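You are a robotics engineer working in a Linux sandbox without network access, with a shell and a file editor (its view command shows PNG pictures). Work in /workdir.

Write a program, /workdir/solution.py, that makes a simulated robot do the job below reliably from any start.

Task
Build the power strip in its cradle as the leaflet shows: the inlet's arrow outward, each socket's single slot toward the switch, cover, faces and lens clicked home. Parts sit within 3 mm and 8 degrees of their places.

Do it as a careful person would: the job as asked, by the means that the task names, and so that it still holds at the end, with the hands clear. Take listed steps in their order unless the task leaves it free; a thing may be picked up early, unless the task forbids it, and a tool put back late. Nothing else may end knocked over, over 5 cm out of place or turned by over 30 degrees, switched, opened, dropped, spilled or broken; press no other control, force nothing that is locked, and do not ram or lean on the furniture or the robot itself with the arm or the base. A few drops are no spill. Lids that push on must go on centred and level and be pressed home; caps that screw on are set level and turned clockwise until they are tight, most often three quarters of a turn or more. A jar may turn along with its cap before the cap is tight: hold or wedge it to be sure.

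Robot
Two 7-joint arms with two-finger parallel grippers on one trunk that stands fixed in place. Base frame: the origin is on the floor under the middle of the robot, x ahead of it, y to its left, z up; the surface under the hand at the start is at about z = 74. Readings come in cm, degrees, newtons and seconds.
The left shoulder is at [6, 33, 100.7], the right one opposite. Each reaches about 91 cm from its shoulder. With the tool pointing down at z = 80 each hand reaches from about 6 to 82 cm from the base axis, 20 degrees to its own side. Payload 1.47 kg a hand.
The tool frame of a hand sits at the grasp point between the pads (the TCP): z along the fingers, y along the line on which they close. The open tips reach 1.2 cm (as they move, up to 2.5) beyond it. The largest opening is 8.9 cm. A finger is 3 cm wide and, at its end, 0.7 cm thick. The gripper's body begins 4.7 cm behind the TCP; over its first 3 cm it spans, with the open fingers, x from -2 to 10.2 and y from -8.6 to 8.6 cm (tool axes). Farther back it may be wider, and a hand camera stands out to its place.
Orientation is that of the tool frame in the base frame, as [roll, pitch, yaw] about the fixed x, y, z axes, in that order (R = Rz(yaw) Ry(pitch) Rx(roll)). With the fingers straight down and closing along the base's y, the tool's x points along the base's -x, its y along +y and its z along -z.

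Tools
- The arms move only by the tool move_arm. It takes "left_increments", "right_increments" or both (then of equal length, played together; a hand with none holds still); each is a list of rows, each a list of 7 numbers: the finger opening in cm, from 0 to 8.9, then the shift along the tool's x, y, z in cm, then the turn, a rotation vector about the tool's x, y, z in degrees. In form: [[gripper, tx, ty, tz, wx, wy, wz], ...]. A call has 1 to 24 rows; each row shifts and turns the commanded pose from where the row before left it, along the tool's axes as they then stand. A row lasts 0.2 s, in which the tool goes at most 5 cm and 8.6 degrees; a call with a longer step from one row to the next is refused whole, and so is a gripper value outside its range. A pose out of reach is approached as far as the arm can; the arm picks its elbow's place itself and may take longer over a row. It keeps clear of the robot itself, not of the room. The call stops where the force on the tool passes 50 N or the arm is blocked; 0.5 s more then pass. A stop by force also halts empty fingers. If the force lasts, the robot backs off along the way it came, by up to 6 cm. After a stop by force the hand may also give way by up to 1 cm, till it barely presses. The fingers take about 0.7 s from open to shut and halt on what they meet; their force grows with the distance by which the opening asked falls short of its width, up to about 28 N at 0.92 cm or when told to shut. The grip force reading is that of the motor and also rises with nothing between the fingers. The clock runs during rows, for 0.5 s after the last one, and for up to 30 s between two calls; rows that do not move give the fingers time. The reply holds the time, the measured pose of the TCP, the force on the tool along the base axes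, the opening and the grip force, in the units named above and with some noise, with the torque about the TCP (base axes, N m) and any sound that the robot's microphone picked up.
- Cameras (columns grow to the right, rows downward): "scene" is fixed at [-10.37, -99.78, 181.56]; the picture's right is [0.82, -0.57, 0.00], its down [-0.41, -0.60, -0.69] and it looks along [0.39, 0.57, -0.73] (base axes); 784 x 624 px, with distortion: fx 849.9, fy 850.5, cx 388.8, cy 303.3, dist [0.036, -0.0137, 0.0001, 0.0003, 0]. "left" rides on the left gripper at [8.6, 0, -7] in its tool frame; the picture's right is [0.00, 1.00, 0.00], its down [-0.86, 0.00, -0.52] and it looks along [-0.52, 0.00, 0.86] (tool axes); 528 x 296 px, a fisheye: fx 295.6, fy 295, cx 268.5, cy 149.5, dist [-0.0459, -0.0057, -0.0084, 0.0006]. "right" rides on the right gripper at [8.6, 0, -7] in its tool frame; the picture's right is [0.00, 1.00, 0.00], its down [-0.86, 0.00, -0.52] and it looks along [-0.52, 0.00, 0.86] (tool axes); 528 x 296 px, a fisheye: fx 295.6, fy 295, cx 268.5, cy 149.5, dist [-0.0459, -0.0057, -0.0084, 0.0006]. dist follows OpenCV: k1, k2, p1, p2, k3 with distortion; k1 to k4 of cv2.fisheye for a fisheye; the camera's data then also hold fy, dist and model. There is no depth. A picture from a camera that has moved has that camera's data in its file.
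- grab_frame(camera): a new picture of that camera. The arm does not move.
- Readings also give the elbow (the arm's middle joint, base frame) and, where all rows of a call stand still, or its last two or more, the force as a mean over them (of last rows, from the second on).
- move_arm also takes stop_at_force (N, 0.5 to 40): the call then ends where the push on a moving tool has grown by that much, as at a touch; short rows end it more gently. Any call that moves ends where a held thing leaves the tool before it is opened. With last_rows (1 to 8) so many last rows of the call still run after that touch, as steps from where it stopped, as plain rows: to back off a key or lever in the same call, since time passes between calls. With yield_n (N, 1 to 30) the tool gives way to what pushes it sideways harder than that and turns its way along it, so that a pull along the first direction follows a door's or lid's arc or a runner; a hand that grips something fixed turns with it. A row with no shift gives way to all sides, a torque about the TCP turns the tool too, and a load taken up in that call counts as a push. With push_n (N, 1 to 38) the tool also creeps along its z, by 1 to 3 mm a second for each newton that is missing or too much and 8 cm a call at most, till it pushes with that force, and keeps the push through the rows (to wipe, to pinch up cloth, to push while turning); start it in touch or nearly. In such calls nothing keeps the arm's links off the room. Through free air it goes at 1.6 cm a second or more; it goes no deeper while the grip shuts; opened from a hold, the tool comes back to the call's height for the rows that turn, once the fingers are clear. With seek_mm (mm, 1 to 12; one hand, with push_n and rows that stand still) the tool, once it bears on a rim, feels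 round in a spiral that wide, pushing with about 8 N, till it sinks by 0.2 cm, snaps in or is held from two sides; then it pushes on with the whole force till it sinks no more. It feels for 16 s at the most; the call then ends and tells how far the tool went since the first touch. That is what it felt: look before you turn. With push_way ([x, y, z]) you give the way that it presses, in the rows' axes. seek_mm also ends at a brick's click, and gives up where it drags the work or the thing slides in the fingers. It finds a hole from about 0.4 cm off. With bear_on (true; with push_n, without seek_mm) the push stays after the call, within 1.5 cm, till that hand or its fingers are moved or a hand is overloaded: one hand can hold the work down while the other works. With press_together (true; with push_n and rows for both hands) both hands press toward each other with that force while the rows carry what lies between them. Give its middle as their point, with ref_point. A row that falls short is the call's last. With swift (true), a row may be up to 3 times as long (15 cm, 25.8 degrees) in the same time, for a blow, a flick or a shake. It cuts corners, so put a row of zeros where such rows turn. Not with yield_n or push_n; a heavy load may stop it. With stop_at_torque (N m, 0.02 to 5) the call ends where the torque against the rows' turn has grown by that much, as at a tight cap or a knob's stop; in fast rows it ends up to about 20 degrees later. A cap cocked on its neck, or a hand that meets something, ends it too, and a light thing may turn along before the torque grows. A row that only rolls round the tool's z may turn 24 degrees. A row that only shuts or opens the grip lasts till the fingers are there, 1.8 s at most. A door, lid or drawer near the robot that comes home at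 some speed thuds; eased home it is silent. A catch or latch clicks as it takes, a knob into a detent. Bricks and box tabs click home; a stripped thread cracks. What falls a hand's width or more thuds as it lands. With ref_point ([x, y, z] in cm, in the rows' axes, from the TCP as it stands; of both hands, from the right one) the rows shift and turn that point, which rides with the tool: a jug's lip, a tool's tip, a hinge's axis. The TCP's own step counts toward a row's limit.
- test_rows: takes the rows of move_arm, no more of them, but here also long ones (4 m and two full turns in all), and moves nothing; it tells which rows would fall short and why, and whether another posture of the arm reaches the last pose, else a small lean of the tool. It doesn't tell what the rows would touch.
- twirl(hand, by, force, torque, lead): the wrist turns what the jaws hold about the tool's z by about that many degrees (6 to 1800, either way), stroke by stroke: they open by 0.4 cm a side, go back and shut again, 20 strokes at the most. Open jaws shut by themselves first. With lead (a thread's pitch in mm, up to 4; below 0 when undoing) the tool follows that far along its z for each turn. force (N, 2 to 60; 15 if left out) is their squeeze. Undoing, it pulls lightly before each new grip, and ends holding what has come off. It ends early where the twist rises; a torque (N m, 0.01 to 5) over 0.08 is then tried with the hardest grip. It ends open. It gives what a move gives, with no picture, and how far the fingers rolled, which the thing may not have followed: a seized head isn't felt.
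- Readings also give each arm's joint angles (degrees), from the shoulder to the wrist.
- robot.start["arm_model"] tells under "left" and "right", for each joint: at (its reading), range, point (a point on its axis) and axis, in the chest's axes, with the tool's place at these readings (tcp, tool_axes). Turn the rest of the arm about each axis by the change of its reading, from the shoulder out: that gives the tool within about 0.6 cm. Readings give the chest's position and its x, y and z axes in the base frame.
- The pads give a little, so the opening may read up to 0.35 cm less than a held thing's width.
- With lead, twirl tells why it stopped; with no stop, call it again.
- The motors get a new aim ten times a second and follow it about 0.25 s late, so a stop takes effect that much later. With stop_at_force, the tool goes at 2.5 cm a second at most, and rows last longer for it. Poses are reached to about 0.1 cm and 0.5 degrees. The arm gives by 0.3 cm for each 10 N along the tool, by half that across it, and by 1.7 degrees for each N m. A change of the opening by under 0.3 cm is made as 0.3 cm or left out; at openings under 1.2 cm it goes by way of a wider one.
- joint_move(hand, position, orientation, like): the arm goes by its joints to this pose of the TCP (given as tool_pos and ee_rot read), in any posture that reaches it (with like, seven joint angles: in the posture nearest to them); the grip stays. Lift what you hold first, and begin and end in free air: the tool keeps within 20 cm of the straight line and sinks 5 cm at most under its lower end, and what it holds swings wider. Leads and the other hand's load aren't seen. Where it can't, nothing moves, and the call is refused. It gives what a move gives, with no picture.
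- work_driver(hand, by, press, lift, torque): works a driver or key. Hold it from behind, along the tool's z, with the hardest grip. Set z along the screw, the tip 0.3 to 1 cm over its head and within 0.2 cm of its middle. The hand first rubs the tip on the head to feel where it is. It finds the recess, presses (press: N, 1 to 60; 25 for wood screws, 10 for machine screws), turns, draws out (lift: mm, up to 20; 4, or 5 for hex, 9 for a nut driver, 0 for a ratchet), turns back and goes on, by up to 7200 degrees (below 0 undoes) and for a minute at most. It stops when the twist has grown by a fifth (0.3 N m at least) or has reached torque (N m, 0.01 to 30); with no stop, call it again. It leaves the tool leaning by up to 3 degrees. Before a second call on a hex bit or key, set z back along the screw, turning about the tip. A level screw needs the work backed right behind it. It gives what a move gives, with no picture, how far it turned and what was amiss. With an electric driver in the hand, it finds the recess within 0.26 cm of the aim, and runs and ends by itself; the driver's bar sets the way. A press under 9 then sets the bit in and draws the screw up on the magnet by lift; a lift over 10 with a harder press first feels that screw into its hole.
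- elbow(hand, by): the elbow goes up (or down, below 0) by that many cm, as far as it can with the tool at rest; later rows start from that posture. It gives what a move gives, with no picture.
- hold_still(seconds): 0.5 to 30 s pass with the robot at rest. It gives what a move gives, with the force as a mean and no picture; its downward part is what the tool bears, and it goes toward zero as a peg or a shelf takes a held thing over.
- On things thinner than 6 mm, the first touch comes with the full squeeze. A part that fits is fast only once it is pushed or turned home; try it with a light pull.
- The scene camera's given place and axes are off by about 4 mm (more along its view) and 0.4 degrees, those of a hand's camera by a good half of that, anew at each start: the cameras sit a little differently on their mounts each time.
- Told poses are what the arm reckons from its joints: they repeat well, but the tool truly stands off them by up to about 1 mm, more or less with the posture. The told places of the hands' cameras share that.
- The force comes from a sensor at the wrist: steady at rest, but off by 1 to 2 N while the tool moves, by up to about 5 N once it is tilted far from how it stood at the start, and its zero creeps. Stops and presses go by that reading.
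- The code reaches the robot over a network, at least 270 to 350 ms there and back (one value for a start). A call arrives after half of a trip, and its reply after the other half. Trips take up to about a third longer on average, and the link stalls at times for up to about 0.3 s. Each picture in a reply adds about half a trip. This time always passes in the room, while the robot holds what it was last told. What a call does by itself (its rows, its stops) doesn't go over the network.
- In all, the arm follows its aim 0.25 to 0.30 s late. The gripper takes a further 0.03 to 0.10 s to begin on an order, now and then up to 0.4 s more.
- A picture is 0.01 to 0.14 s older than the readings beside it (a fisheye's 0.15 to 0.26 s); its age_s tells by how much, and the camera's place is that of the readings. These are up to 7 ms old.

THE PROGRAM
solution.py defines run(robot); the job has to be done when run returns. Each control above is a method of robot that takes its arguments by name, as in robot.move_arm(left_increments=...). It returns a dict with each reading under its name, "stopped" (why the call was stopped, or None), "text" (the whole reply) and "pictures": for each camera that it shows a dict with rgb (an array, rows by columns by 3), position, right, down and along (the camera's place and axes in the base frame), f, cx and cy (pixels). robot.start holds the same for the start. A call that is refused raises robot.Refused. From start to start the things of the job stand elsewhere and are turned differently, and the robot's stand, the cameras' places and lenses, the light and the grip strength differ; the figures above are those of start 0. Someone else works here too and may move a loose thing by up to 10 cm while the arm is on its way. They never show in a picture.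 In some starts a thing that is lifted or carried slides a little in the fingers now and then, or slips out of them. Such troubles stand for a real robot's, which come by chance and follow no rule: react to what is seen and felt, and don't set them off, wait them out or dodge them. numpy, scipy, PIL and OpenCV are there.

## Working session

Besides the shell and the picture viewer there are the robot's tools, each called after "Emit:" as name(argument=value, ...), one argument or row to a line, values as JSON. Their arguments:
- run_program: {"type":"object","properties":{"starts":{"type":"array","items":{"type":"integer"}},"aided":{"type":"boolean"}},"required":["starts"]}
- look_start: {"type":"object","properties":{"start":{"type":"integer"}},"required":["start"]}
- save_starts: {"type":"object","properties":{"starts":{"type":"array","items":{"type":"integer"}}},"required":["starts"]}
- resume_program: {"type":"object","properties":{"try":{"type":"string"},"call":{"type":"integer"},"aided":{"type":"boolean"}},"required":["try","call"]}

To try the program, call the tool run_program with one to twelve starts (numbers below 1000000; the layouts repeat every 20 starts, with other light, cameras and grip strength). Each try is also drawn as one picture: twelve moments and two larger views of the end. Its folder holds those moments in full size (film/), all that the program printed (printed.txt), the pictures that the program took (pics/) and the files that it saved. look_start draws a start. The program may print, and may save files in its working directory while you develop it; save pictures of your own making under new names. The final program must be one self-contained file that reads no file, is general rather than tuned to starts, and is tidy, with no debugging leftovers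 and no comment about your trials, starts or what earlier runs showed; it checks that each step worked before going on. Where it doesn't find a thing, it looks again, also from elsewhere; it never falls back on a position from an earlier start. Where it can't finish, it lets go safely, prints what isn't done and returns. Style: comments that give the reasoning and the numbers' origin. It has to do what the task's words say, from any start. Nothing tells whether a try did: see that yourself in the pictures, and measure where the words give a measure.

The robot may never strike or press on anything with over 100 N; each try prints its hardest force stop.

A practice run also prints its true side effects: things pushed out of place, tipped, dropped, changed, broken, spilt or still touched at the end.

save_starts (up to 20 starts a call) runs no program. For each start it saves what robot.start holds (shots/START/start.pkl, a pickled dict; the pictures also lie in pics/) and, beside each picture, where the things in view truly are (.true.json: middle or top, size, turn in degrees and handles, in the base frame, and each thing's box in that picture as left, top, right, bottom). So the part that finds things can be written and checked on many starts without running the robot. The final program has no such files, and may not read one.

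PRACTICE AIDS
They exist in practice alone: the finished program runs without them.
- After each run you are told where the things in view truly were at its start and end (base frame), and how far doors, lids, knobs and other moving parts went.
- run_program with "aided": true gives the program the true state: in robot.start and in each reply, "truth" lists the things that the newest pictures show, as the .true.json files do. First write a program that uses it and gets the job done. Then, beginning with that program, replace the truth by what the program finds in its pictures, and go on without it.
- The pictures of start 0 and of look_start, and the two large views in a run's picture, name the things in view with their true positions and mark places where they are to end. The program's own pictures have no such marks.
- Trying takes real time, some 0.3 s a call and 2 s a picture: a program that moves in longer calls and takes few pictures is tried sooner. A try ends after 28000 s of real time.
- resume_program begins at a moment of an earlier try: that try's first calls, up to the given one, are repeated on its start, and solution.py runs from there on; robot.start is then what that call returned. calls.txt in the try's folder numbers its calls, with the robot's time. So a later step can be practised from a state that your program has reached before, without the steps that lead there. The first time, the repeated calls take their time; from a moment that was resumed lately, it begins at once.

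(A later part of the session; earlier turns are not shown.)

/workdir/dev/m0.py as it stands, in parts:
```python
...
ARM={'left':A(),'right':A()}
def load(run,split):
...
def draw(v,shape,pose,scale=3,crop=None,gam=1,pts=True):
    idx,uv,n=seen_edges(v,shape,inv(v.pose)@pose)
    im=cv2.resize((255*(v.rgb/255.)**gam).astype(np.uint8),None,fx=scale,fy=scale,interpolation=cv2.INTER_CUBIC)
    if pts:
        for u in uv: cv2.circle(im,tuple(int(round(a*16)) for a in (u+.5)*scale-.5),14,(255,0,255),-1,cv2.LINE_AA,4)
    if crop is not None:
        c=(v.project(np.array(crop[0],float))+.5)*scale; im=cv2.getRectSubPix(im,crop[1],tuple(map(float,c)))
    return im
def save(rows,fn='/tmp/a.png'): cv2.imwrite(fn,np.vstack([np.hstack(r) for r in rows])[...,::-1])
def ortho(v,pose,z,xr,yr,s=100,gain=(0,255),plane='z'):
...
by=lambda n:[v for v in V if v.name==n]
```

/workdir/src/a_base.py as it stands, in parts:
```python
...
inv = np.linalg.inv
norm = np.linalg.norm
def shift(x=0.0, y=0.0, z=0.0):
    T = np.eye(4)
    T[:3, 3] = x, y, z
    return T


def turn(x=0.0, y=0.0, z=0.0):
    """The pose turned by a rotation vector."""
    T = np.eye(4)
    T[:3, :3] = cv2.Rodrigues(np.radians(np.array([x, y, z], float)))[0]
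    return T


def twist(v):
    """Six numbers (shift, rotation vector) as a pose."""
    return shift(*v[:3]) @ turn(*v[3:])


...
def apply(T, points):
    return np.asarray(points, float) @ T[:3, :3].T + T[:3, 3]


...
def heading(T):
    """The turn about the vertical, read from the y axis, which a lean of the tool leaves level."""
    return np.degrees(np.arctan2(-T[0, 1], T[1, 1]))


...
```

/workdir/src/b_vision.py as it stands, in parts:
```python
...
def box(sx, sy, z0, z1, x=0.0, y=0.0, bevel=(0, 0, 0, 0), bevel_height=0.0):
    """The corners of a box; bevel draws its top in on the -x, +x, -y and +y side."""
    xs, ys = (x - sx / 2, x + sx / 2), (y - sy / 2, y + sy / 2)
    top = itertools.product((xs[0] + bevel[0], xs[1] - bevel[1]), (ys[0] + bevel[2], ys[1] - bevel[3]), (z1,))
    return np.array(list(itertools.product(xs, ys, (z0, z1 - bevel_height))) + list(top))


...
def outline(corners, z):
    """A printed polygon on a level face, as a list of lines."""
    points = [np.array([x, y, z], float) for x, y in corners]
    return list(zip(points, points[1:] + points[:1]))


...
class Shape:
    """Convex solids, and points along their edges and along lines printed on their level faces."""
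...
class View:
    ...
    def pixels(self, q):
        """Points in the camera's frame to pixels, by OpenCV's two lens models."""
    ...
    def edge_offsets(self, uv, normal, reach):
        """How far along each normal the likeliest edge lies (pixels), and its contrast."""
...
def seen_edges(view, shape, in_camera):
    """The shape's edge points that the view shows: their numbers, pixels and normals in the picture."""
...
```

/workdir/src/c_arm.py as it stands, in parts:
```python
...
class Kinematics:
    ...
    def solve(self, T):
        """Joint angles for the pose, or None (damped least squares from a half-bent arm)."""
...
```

View /tmp/a.png

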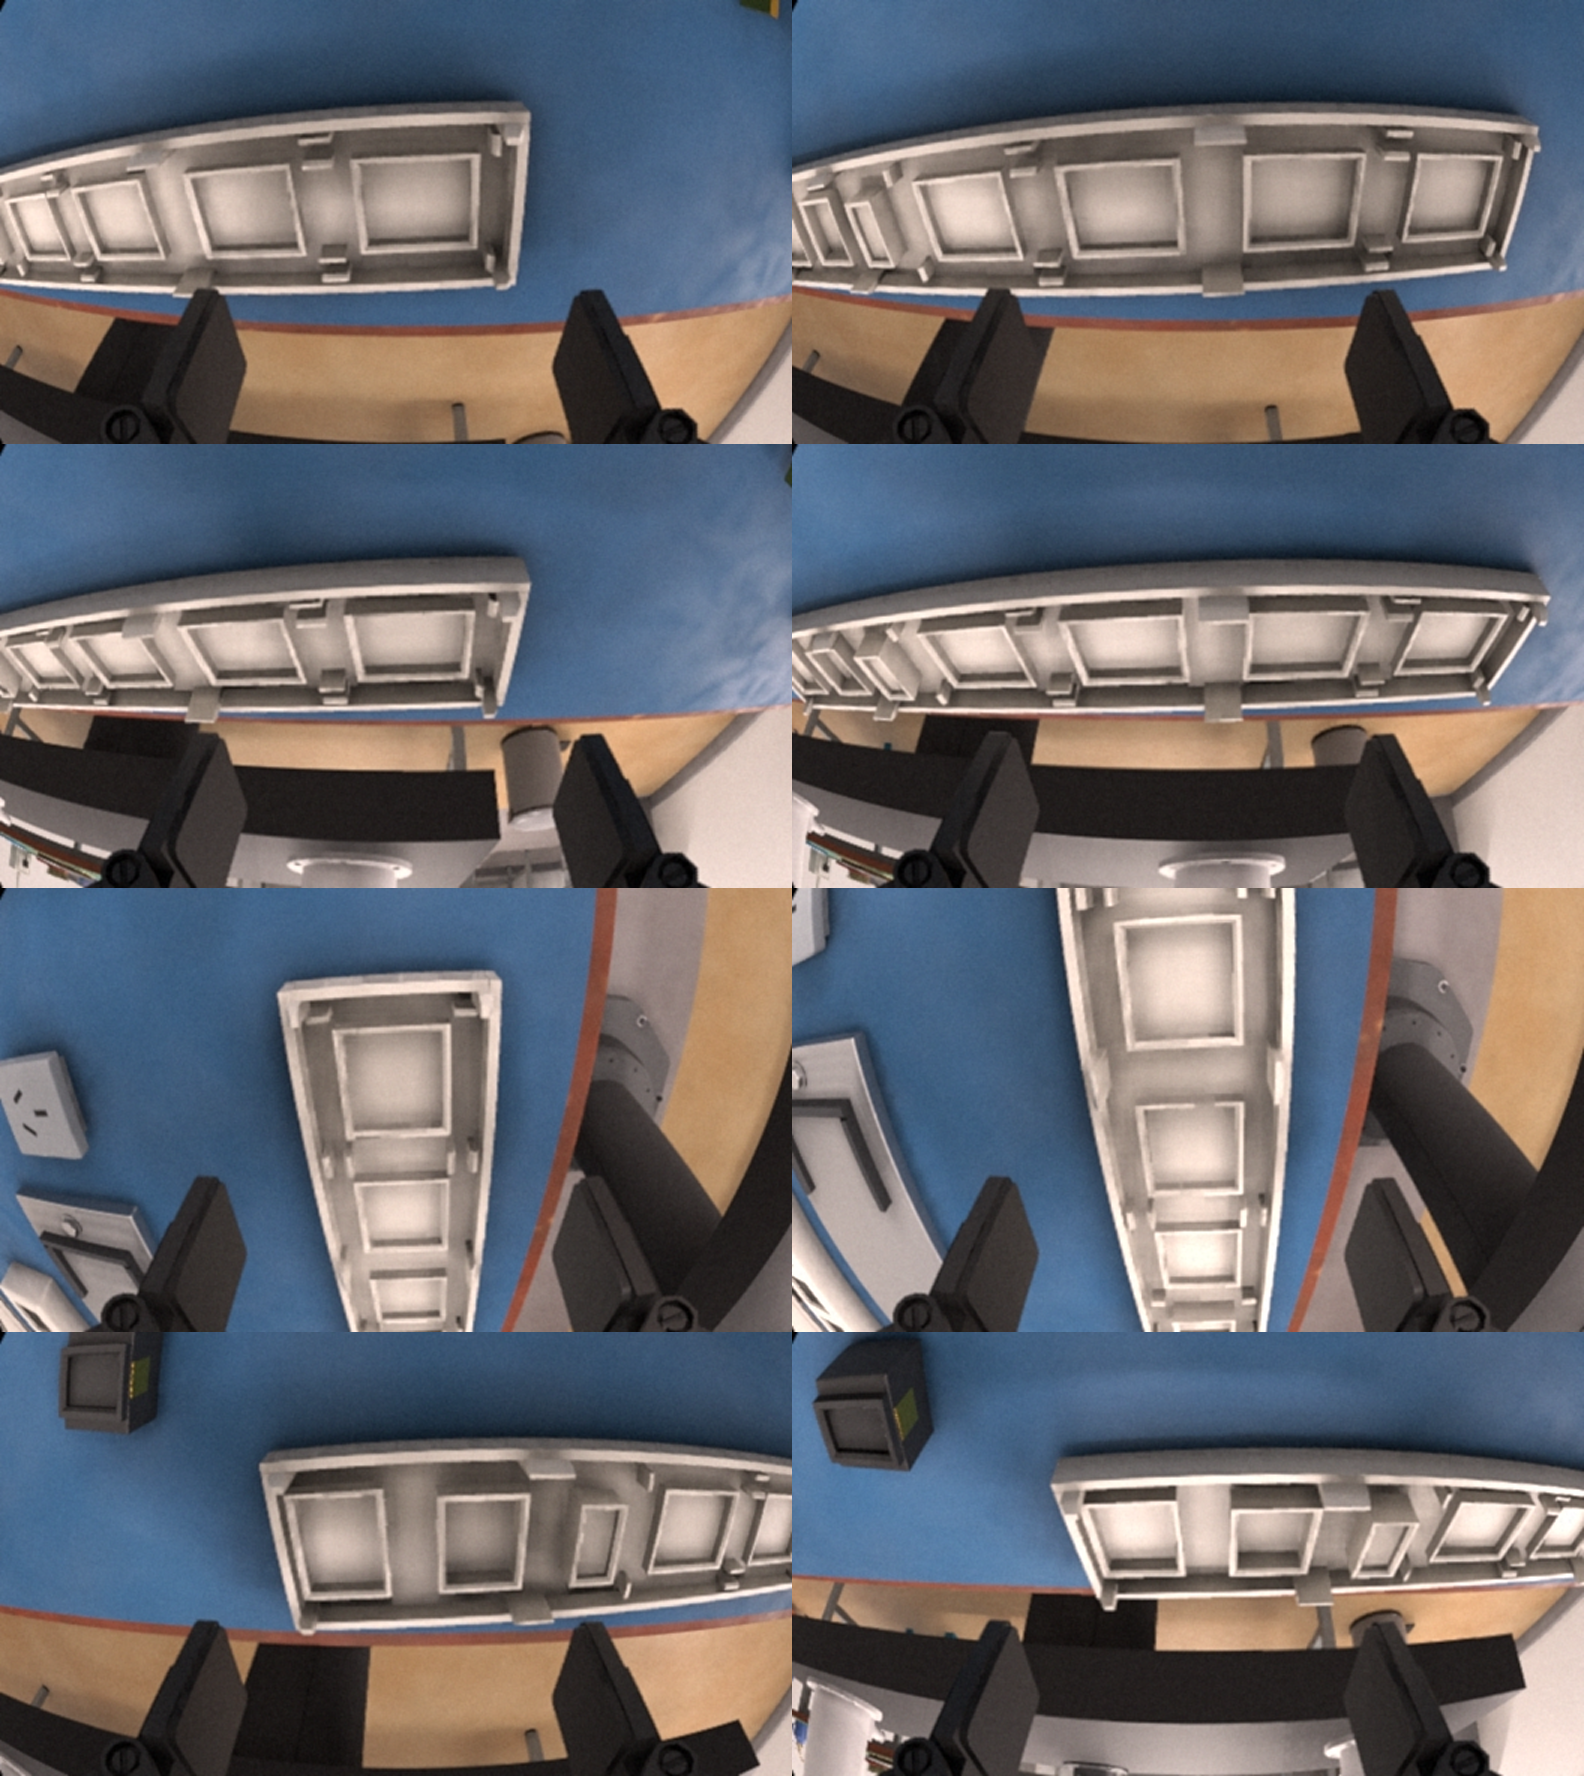

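```bash
cd /workdir; cat > dev/m1.py <<'EOF'
exec(open('/workdir/dev/m0.py').read())
def verts(m):
    so,li=m[0],m[1]
    return np.vstack(list(so)+[np.array(l) for l in li])
def bary(m,shape):
    """weights of each sample on the vertices"""
    so,li=m[0],m[1]; Vx=verts(m); W=np.zeros((len(shape.points),len(Vx)))
    groups=[];o=0
    for s in list(so)+[np.array(l) for l in li]: groups.append(np.arange(o,o+len(s))); o+=len(s)
    for e in np.unique(shape.edge_number):
        ii=np.flatnonzero(shape.edge_number==e); p=shape.points[ii]; t=shape.tangents[ii[0]]
        best=None
        for g in groups:
            d=Vx[g]-p[0]; s=d@t; on=norm(d-s[:,None]*t,axis=1)<1e-6
            if on.sum()>=2 and s[on].min()<=1e-9 and s[on].max()>=(p[-1]-p[0])@t-1e-9:
                a=g[on][s[on].argmin()]; b=g[on][s[on].argmax()]; L=norm(Vx[b]-Vx[a])
                if L>1e-9 and (best is None or L<best[0]): best=(L,a,b)
        L,a,b=best; u=(p-Vx[a])@t/L; W[ii,a]=1-u; W[ii,b]=u
    return W
def bigfit(objs,reaches,cal=True,perview=0.0,quiet=False):
    """objs: dicts with build(p), p (dict), free (names), pose, views, step"""
    for reach in reaches:
        names=[]
        for k,o in enumerate(objs): names+=[(k,n) for n in o['free']]+[(k,'_%d'%i) for i in o.get('dof',(0,1,5))]
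        if cal: names+=[(h,i) for h in ARM for i in range(6)]
        allv=list({id(v):v for o in objs for v in o['views']}.values())
        if perview: names+=[(id(v),i) for v in allv for i in range(6)]
        ix={n:i for i,n in enumerate(names)}; N=len(names)
        Js=[];rs=[];ws=[]
        for k,o in enumerate(objs):
            m=o['build'](o['p']); sh=Shape(m[0],m[1],step=o.get('step',.15),plain=m[2] if len(m)>2 else ()); o['shape']=sh; W=bary(m,sh); V0=verts(m)
            dP={n:W@(verts(o['build']({**o['p'],n:o['p'][n]+1e-3}))-V0) for n in o['free']}
            for v in o['views']:
                if not hasattr(v,'adj'): v.adj=np.zeros(6); v.told0=v.told.copy()
                T=inv(v.pose)@o['pose']; idx,uv,nr=seen_edges(v,sh,T)
                if len(idx)==0: continue
                off,con=v.edge_offsets(uv,nr,reach); J=np.zeros((len(idx),N),np.float32); P=sh.points[idx]
                f=lambda T,P:((v.pixels(apply(T,P))-uv)*nr).sum(1)*1e3
                for n in o['free']: J[:,ix[k,n]]=f(T,P+dP[n][idx])
                for i in o.get('dof',(0,1,5)): J[:,ix[k,'_%d'%i]]=f(T@twist(np.eye(6)[i]*1e-3),P)
                h=[a for a in ARM if ARM[a] is v.arm][0]
                for i in range(6):
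                    c=f(twist(-np.eye(6)[i]*1e-3)@T,P)
                    if cal: J[:,ix[h,i]]=c
                    if perview: J[:,ix[id(v),i]]=c
                Js.append(J);rs.append(off);ws.append(np.clip((con-2)/12,0,1))
        J=np.vstack(Js);r=np.concatenate(rs);w0=np.concatenate(ws)
        pri=np.ones(N)*10; cur=np.zeros(N)
        if perview:
            for v in allv:
                for i in range(6): pri[ix[id(v),i]]=1/(perview*(1 if i<3 else 1.5))**2; cur[ix[id(v),i]]=v.adj[i]
        st=np.zeros(N)
        for _ in range(4):
            w=w0/(1+((r-J@st)/(0.35*reach))**2)**2
            H=(J.T@(J*w[:,None].astype(np.float32))).astype(float)+np.diag(pri); st=np.linalg.solve(H,J.T@(w*r)-pri*cur)
        sd=np.sqrt(np.diag(inv(H)))
        for k,o in enumerate(objs):
            for n in o['free']: o['p'][n]+=st[ix[k,n]]
            d=np.zeros(6)
            for i in o.get('dof',(0,1,5)): d[i]=st[ix[k,'_%d'%i]]
            o['pose']=o['pose']@twist(d)
        if cal:
            for h in ARM: ARM[h].lens+=st[[ix[h,i] for i in range(6)]]
        if perview:
            for v in allv: v.adj+=st[[ix[id(v),i] for i in range(6)]]; v.told=v.told0@twist(v.adj)
    if not quiet:
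        print('med res',np.median(np.abs((r-J@st)[w0>.5])),{h:ARM[h].lens for h in ARM})
        for k,o in enumerate(objs): print(o['name'],o['pose'][:3,3],round(heading(o['pose']),2),{n:round(float(o['p'][n]),3) for n in o['free']})
        if perview: print('view adj sd',np.std([v.adj for v in allv],0))
def rect(sx,sy,z,x=0,y=0,a=0):
    c,s=np.cos(np.radians(a)),np.sin(np.radians(a))
    return outline([(x+c*u*sx/2-s*w*sy/2,y+s*u*sx/2+c*w*sy/2) for u,w in((-1,-1),(1,-1),(1,1),(-1,1))],z)
def O(name,build,p,pose,views,fixed=(),**k): return dict(name=name,build=build,p=p,free=[n for n in p if n not in fixed],pose=pose,views=views,**k)
def b_face(p): return [box(p['sx'],p['sy'],p['z0'],p['z1']),box(p['ax'],p['ay'],0,p['z0'])],rect(p['l'],p['w'],p['z1'],p['x1'])+rect(p['l'],p['w'],p['z1'],p['x2'],p['y2'],p['a'])+rect(p['l'],p['w'],p['z1'],p['x2'],-p['y2'],-p['a'])
def b_cover(p): return [box(p['sx'],p['sy'],0,p['z1'])],sum([rect(p['hx'],p['hy'],p['z1'],p['x0']+k*p['pitch']) for k in range(4)],[])+rect(p['lx'],p['lx'],p['z1'],p['xl'])+rect(p['wx'],p['wy'],p['z1'],p['xw'])
def b_plate(p): return [box(p['sx'],p['sy'],0,p['z1'])],rect(p['mx'],p['my'],p['z1'],p['x'],p['y'])
def b_inlet(p): return [box(p['sx'],p['sy'],0,p['z1'])],outline([(p['t'],0),(p['b'],-p['w']),(p['b'],p['w'])],p['z1'])
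def b_box(p): return [box(p['sx'],p['sy'],0,p['z1'])],[]
EOF
cat > /tmp/t.py <<'EOF'
exec(open('/workdir/dev/m1.py').read())
ARM['right'].lens[:]=0
vs=by('cover'); pc=shift(67.7,-8,74)@turn(z=-91)
vc=by('cradle'); pk=shift(57.1,-13.1,74)@turn(z=-90)
save([[ortho(vs[0],pc,3.1,(1,17),(-3.5,3.5),90)],[ortho(vs[10],pc,3.1,(-17,-1),(-3.5,3.5),90)],[ortho(vc[2],pk,.3,(-20,-4),(-5.2,1),90)]])
save([[ortho(by('face')[0],shift(55.1,-37.9,74)@turn(z=1),1.5,(-3,3),(-3,3),90),ortho(vc[0],pk,.3,(10,20),(-5,1),90)]],'/tmp/b.png')
EOF
python3 /tmp/t.py
```

```text
(no output)
```

View /tmp/a.png

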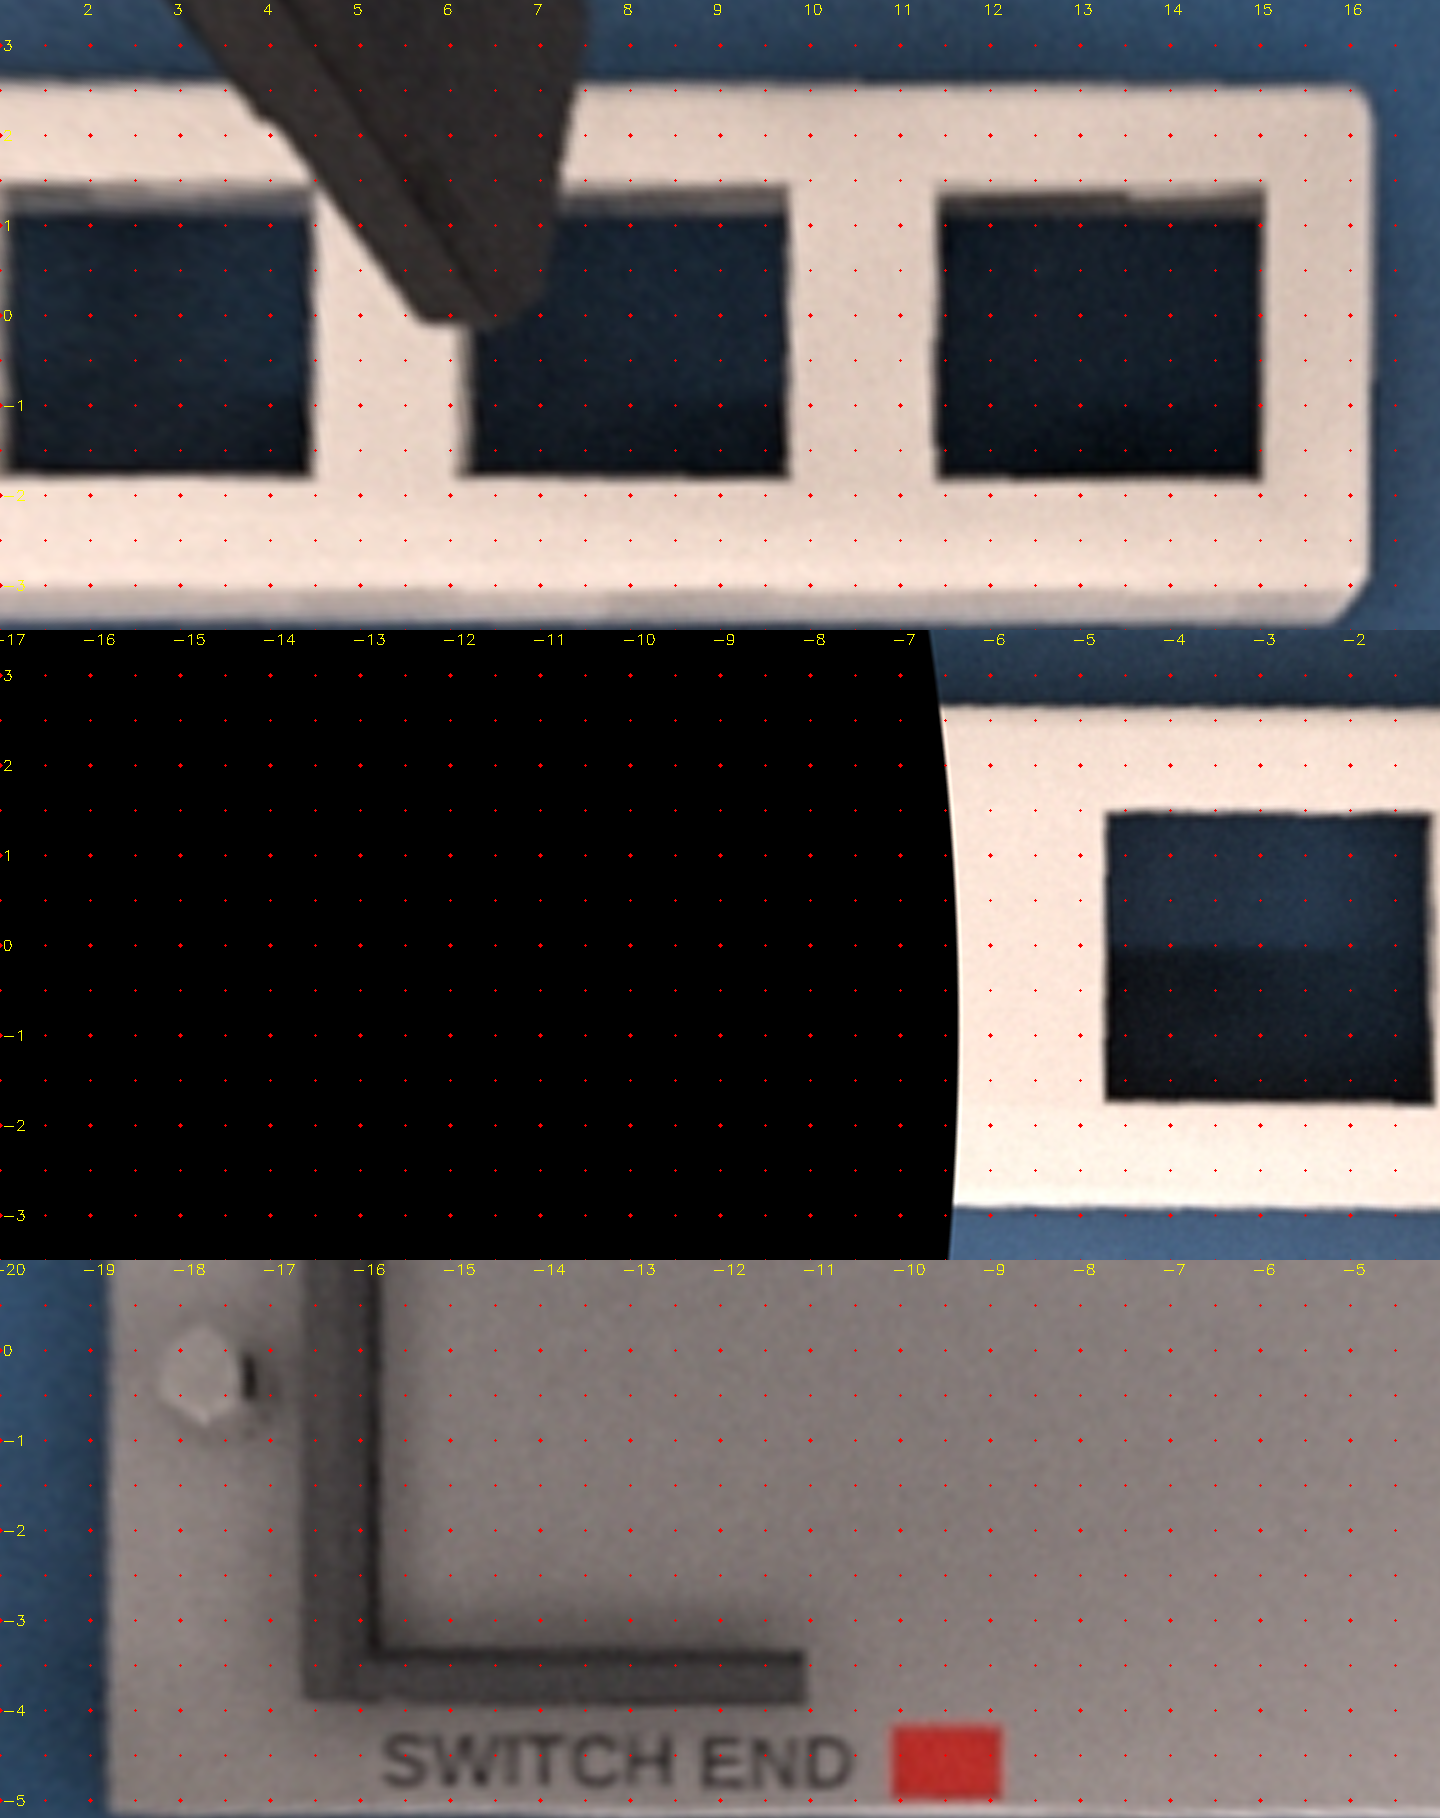

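View /tmp/b.png

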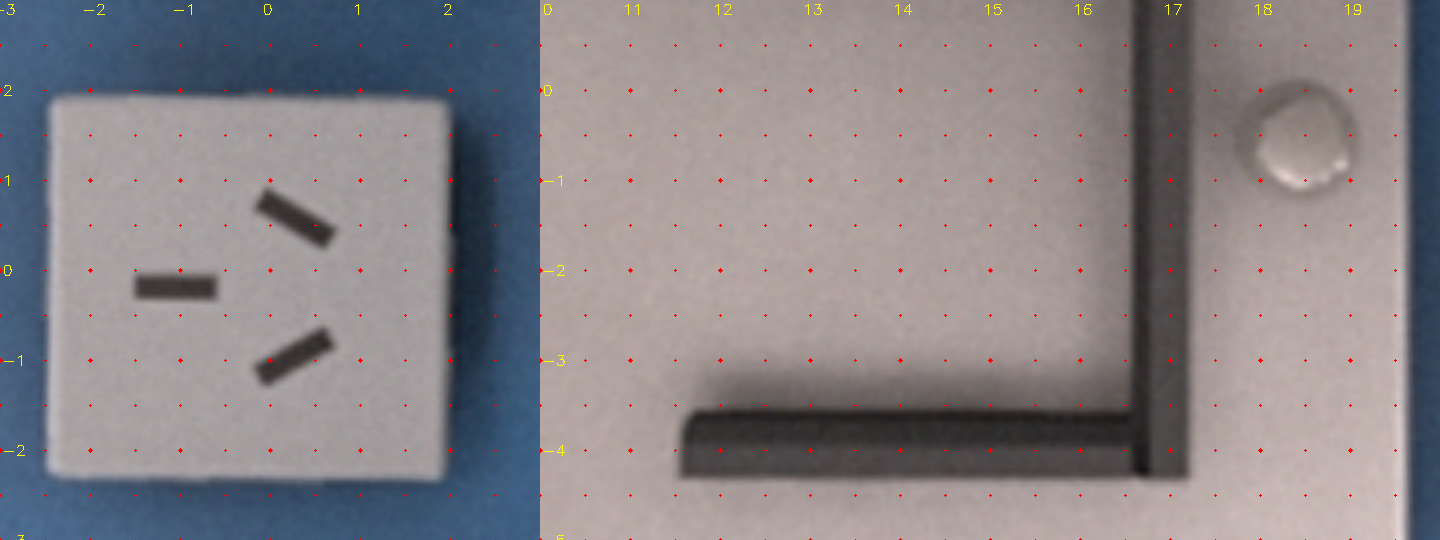

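```bash
cd /workdir; cat > /tmp/t.py <<'EOF'
exec(open('/workdir/dev/m1.py').read())
import time
R=lambda n:[v for v in by(n) if v.arm is ARM['right']]
Lf=lambda n:[v for v in by(n) if v.arm is ARM['left']]
ARM['right'].lens[:]=[0.15,0.15,0,0,0,0]
face=O('face',b_face,dict(sx=4.4,sy=4.2,z0=.7,z1=1.5,ax=3.4,ay=3.,l=.9,w=.27,x1=-.8,x2=.52,y2=.77,a=-30.),shift(55.1,-37.9,74)@turn(z=1),R('face'))
cover=O('cover',b_cover,dict(sx=32.,sy=5.6,z1=3.1,hx=3.6,hy=3.2,x0=-2.7,pitch=5.2,lx=.9,xl=-6.4,wx=2.2,wy=2.8,xw=-10.),shift(67.7,-8,74)@turn(z=-91),R('cover'),step=.3)
plate=O('plate',b_plate,dict(sx=38.4,sy=9.8,z1=.3,mx=1.2,my=.8,x=-9.8,y=-4.1),shift(56.9,-13.3,74)@turn(z=-90),R('cradle'),step=.3)
inlet=O('inlet',b_inlet,dict(sx=2.2,sy=3.,z1=3.,t=-.7,b=.7,w=.7),shift(61.4,33.9,74)@turn(z=78),Lf('inlet'))
shut=O('shutter',b_box,dict(sx=1.4,sy=2.,z1=1.2),shift(48.5,39.6,74)@turn(z=-105),Lf('shutter'))
objs=[face,cover,plate,inlet,shut]
fr=[o['free'] for o in objs]
for o in objs:o['free']=[]
t=time.time()
bigfit(objs,(8,7,6,5,4,4))
for o,f in zip(objs,fr):o['free']=f
bigfit(objs,(5,4,4,3,3,2,2))
bigfit(objs,(2,2,1.5,1.5),perview=.03)
print(time.time()-t)
pickle.dump(({h:ARM[h].lens for h in ARM},{o['name']:(o['p'],o['pose']) for o in objs}),open('/workdir/dev/fit1.pkl','wb'))
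save([[draw(v,o['shape'],o['pose'],1.5) for v in vs] for o,vs in ((cover,R('cover')[4:7:2]),(cover,R('cover')[9:14:3]),(plate,R('cradle')[4:8:3]))]+[[draw(v,face['shape'],face['pose'],3,(face['pose'][:3,3]+[0,0,1],(396,396))) for v in R('face')[3:7]]])
EOF
python3 /tmp/t.py
```

```text
med res 0.566337948493447 {'left': array([-0.025,  0.41 , -0.173, -0.087,  0.284,  0.052]), 'right': array([ 0.077,  0.346,  0.005,  0.248,  0.411, -0.201])}
face [ 55.104 -37.937  74.   ] 0.76 {}
cover [67.741 -8.117 74.   ] -91.02 {}
plate [ 56.799 -13.283  74.   ] -90.06 {}
inlet [61.415 33.944 74.   ] 78.05 {}
shutter [48.499 39.647 74.   ] -104.28 {}
med res 0.34390145092964325 {'left': array([-0.005,  0.193, -0.43 , -0.814,  0.188,  0.245]), 'right': array([ 0.079,  0.299,  0.229,  0.096,  0.392, -0.165])}
face [ 55.122 -37.936  74.   ] 0.59 {'sx': 4.365, 'sy': 4.176, 'z0': 0.792, 'z1': 1.464, 'ax': 3.196, 'ay': 2.665, 'l': 0.878, 'w': 0.264, 'x1': -0.823, 'x2': 0.443, 'y2': 0.753, 'a': -29.953}
cover [67.733 -8.103 74.   ] -91.02 {'sx': 31.838, 'sy': 5.519, 'z1': 3.047, 'hx': 3.613, 'hy': 3.198, 'x0': -2.67, 'pitch': 5.201, 'lx': 0.925, 'xl': -6.137, 'wx': 2.078, 'wy': 2.761, 'xw': -10.208}
plate [ 56.818 -13.43   74.   ] -90.04 {'sx': 37.937, 'sy': 9.18, 'z1': 0.747, 'mx': 1.19, 'my': 0.77, 'x': -10.024, 'y': -4.043}
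inlet [61.42  33.951 74.   ] 77.67 {'sx': 2.265, 'sy': 3.095, 'z1': 2.949, 't': -0.794, 'b': 0.67, 'w': 0.684}
shutter [48.494 39.657 74.   ] -104.6 {'sx': 1.441, 'sy': 2.061, 'z1': 1.027}
med res 0.17201146227610978 {'left': array([ 0.002,  0.222, -0.359, -0.664,  0.17 ,  0.239]), 'right': array([ 0.112,  0.239,  0.289, -0.062,  0.243, -0.191])}
face [ 55.12  -37.936  74.   ] 0.63 {'sx': 4.352, 'sy': 4.155, 'z0': 0.781, 'z1': 1.432, 'ax': 3.325, 'ay': 2.788, 'l': 0.885, 'w': 0.263, 'x1': -0.795, 'x2': 0.435, 'y2': 0.736, 'a': -29.931}
cover [67.735 -8.094 74.   ] -91.04 {'sx': 31.891, 'sy': 5.493, 'z1': 3.013, 'hx': 3.633, 'hy': 3.171, 'x0': -2.673, 'pitch': 5.21, 'lx': 0.957, 'xl': -5.976, 'wx': 2.086, 'wy': 2.744, 'xw': -10.222}
plate [ 56.822 -13.422  74.   ] -90.07 {'sx': 37.959, 'sy': 9.16, 'z1': 0.707, 'mx': 1.181, 'my': 0.762, 'x': -10.018, 'y': -4.032}
inlet [61.42  33.956 74.   ] 77.66 {'sx': 2.254, 'sy': 3.076, 'z1': 2.945, 't': -0.801, 'b': 0.664, 'w': 0.684}
shutter [48.491 39.648 74.   ] -104.86 {'sx': 1.445, 'sy': 2.066, 'z1': 0.992}
view adj sd [0.017 0.02  0.021 0.013 0.017 0.012]
2.587225914001465
```

View /tmp/a.png

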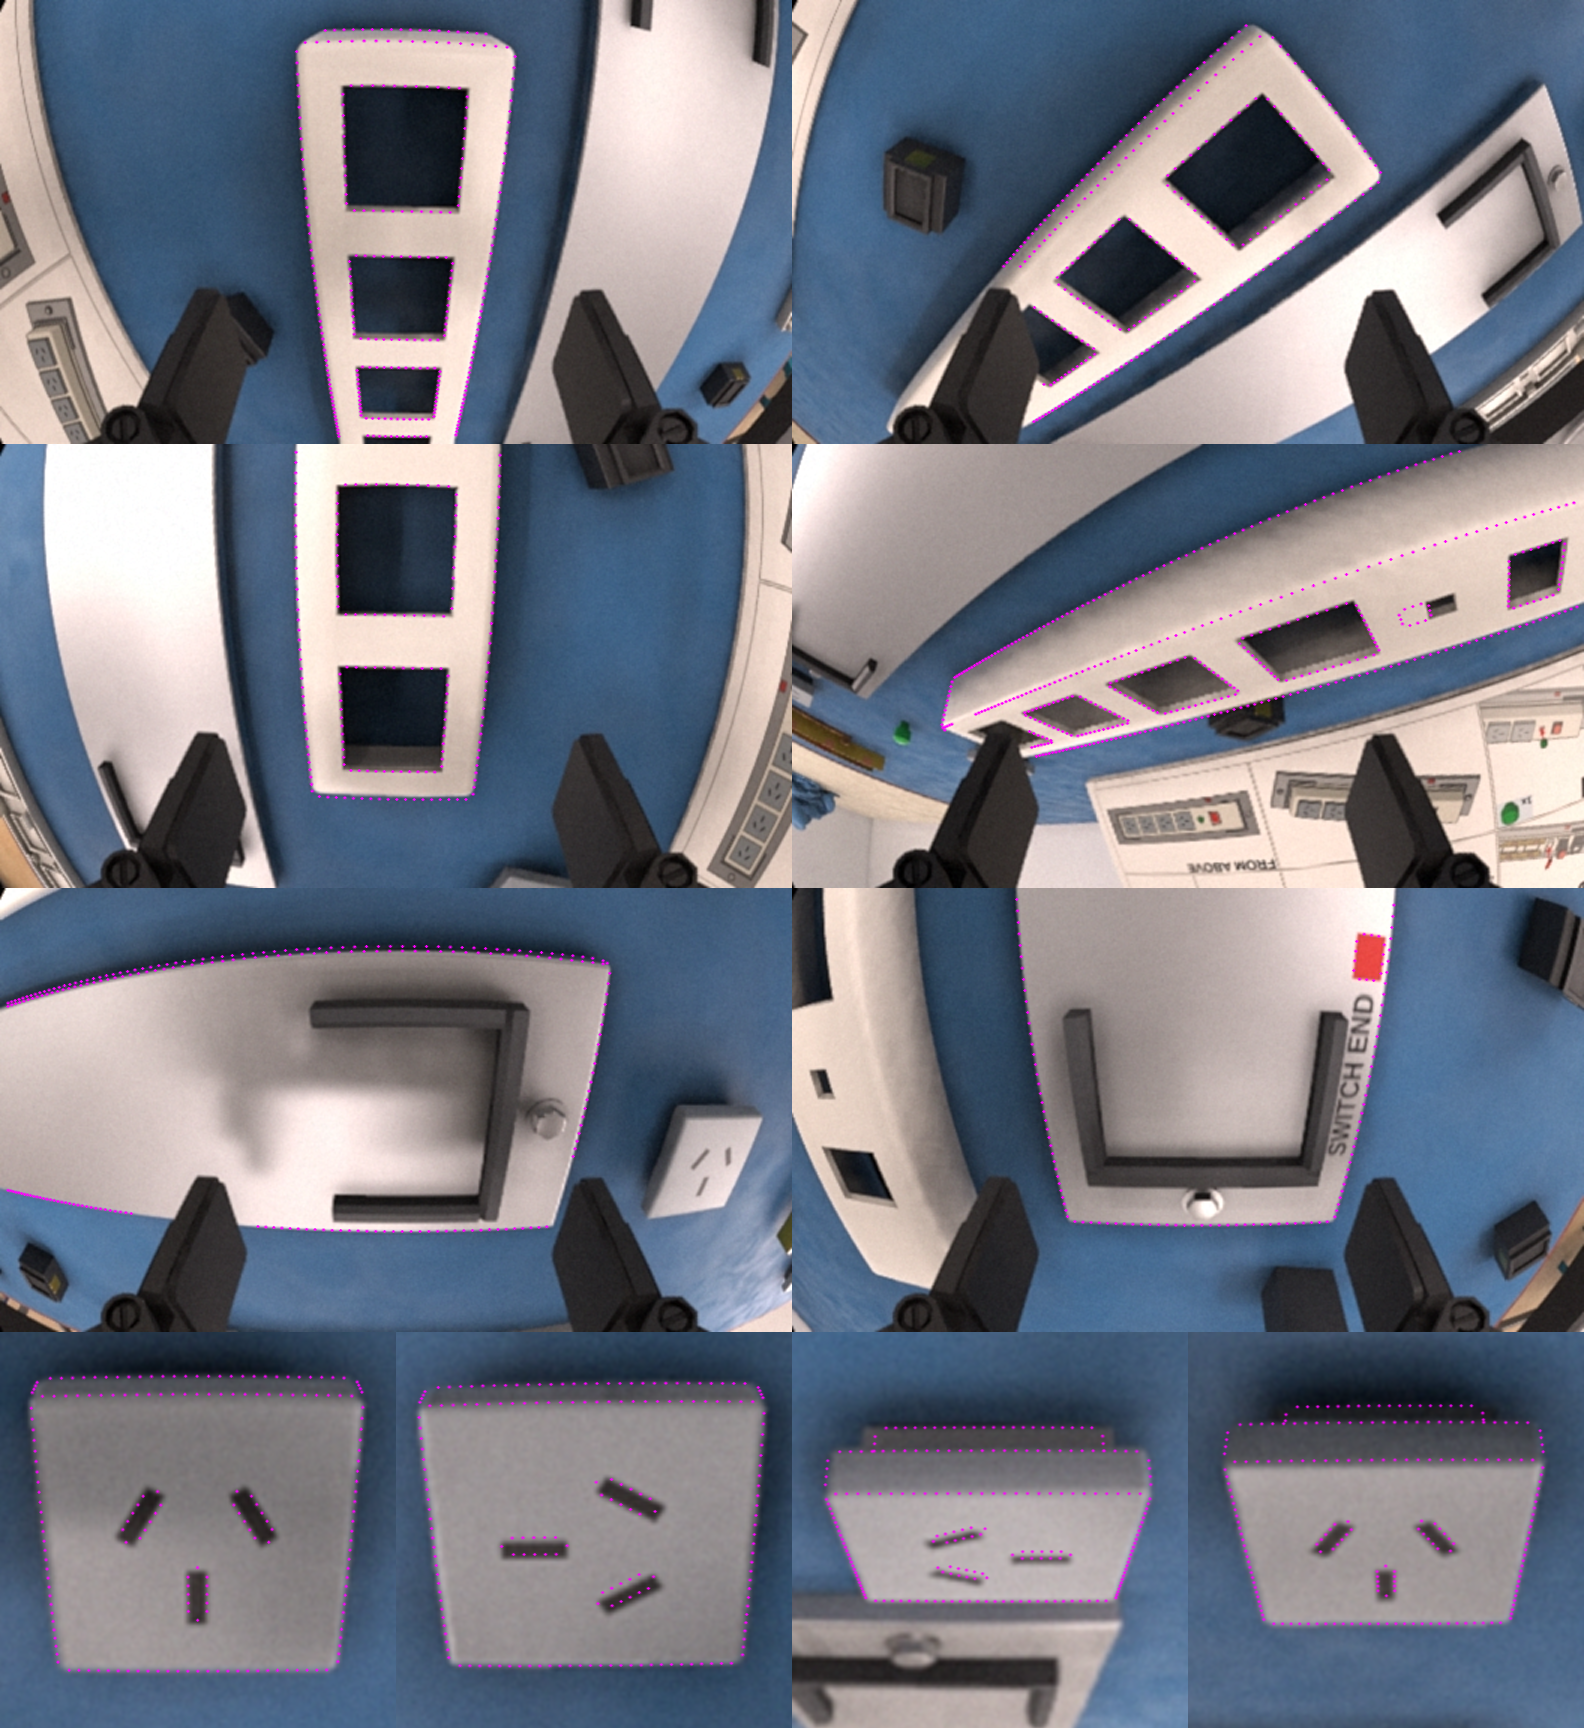

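```bash
cd /workdir; cat > /tmp/t.py <<'EOF'
exec(open('/workdir/dev/m1.py').read())
lens,F=pickle.load(open('/workdir/dev/fit1.pkl','rb'))
for h in ARM: ARM[h].lens=lens[h].copy()
R=lambda n:[v for v in by(n) if v.arm is ARM['right']]
Lf=lambda n:[v for v in by(n) if v.arm is ARM['left']]
def frame(sx,sy,t,z0,z1,x=0,y=0):
    return [box(t,sy+2*t,z0,z1,x+s*(sx+t)/2,y) for s in(-1,1)]+[box(sx+2*t,t,z0,z1,x,y+s*(sy+t)/2) for s in(-1,1)]
def b_shell(p):
    so=[box(p['sx'],p['sy'],0,p['zf'])]+frame(p['sx']-2*p['tw'],p['sy']-2*p['tw'],p['tw'],0,p['zr'])
    so+=frame(p['ix'],p['iy'],p['t'],.1,p['iz'],p['xi'])+frame(p['wx'],p['wy'],p['t'],.1,p['wz'],p['xw'])+frame(p['rx'],p['ry'],p['t'],.1,p['rz'],p['xr'])
    for k in range(4): so+=frame(p['bx'],p['by'],p['t'],.1,p['bz'],p['x0']+k*p['pitch'])
    for s in(-1,1):
        for x in ('t1','t2'): so.append(box(p['tl'],p['tt'],.2,p['tz'],p[x],s*p['ty']))
        for x in ('c1','c2'):
            for y in('cy1','cy2'): so.append(box(p['cl'],p['ct'],.2,p['cz'],p[x],s*p[y]))
        for x in ('e1','e2'): so.append(box(p['et'],p['el'],.2,p['ez'],p[x],s*p['ey']))
        for x in(-1,1): so.append(box(p['ps'],p['ps'],.2,p['pz'],x*p['px'],s*p['py']))
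    return so,[]
p=dict(sx=32.,sy=5.6,zf=.3,tw=.3,zr=1.,t=.2,ix=2.3,iy=3.1,iz=1.,xi=-14.2,wx=2.1,wy=2.7,wz=1.1,xw=-10.2,rx=1.1,ry=2.4,rz=1.5,xr=-6.8,bx=3.1,by=2.7,bz=.8,x0=-2.6,pitch=5.2,
 t1=-8.3,t2=5.2,tl=1.2,tt=.2,tz=1.8,ty=2.4,c1=0.,c2=10.4,cy1=1.55,cy2=2.25,cl=.8,ct=.2,cz=1.,e1=-5.,e2=15.3,et=.2,el=.6,ez=1.,ey=1.9,ps=.3,pz=1.5,px=15.55,py=2.35)
shell=O('shell',b_shell,p,shift(40.3,-25.5,74)@turn(z=-87),R('shell'),step=.2,fixed=['zf'])
fr=shell['free']; shell['free']=[]
bigfit([shell],(5,4,3),cal=False)
shell['free']=['xr','rz','iz','wz','bz','zr','xi','xw','x0','t1','t2','tz','c1','c2','e1','e2']
bigfit([shell],(5,4,4,3,3),cal=False)
shell['free']=fr
bigfit([shell],(2.5,2,2,2,1.5,1.5,1.5),cal=False,perview=.03)
pickle.dump((shell['p'],shell['pose']),open('/workdir/dev/fit2.pkl','wb'))
vs=R('shell')
save([[draw(v,shell['shape'],shell['pose'],3)[150:700]] for v in (vs[11],vs[13],vs[17])])
EOF
python3 /tmp/t.py
```

```text
med res 0.6949298913638171 {'left': array([ 0.002,  0.222, -0.359, -0.664,  0.17 ,  0.239]), 'right': array([ 0.112,  0.239,  0.289, -0.062,  0.243, -0.191])}
shell [ 40.364 -25.484  74.   ] -86.8 {}
med res 0.5127349402121454 {'left': array([ 0.002,  0.222, -0.359, -0.664,  0.17 ,  0.239]), 'right': array([ 0.112,  0.239,  0.289, -0.062,  0.243, -0.191])}
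shell [ 40.365 -25.477  74.   ] -86.79 {'xr': -6.792, 'rz': 1.375, 'iz': 0.843, 'wz': 1.039, 'bz': 0.726, 'zr': 1.07, 'xi': -14.178, 'xw': -10.194, 'x0': -2.591, 't1': -8.479, 't2': 5.369, 'tz': 1.878, 'c1': -0.003, 'c2': 10.392, 'e1': -5.134, 'e2': 15.338}
med res 0.24376456901027255 {'left': array([ 0.002,  0.222, -0.359, -0.664,  0.17 ,  0.239]), 'right': array([ 0.112,  0.239,  0.289, -0.062,  0.243, -0.191])}
shell [ 40.359 -25.481  74.   ] -86.83 {'sx': 31.981, 'sy': 5.613, 'tw': 0.314, 'zr': 1.055, 't': 0.241, 'ix': 2.223, 'iy': 3.037, 'iz': 0.86, 'xi': -14.177, 'wx': 2.029, 'wy': 2.628, 'wz': 1.056, 'xw': -10.186, 'rx': 1.035, 'ry': 2.231, 'rz': 1.413, 'xr': -6.787, 'bx': 3.028, 'by': 2.628, 'bz': 0.754, 'x0': -2.595, 'pitch': 5.194, 't1': -8.588, 't2': 5.393, 'tl': 1.214, 'tt': 0.244, 'tz': 1.733, 'ty': 2.372, 'c1': 0.001, 'c2': 10.391, 'cy1': 1.553, 'cy2': 2.243, 'cl': 0.815, 'ct': 0.193, 'cz': 1.038, 'e1': -5.14, 'e2': 15.344, 'et': 0.211, 'el': 0.562, 'ez': 1.064, 'ey': 1.899, 'ps': 0.368, 'pz': 1.607, 'px': 15.511, 'py': 2.335}
view adj sd [0.024 0.022 0.023 0.013 0.024 0.03 ]
```

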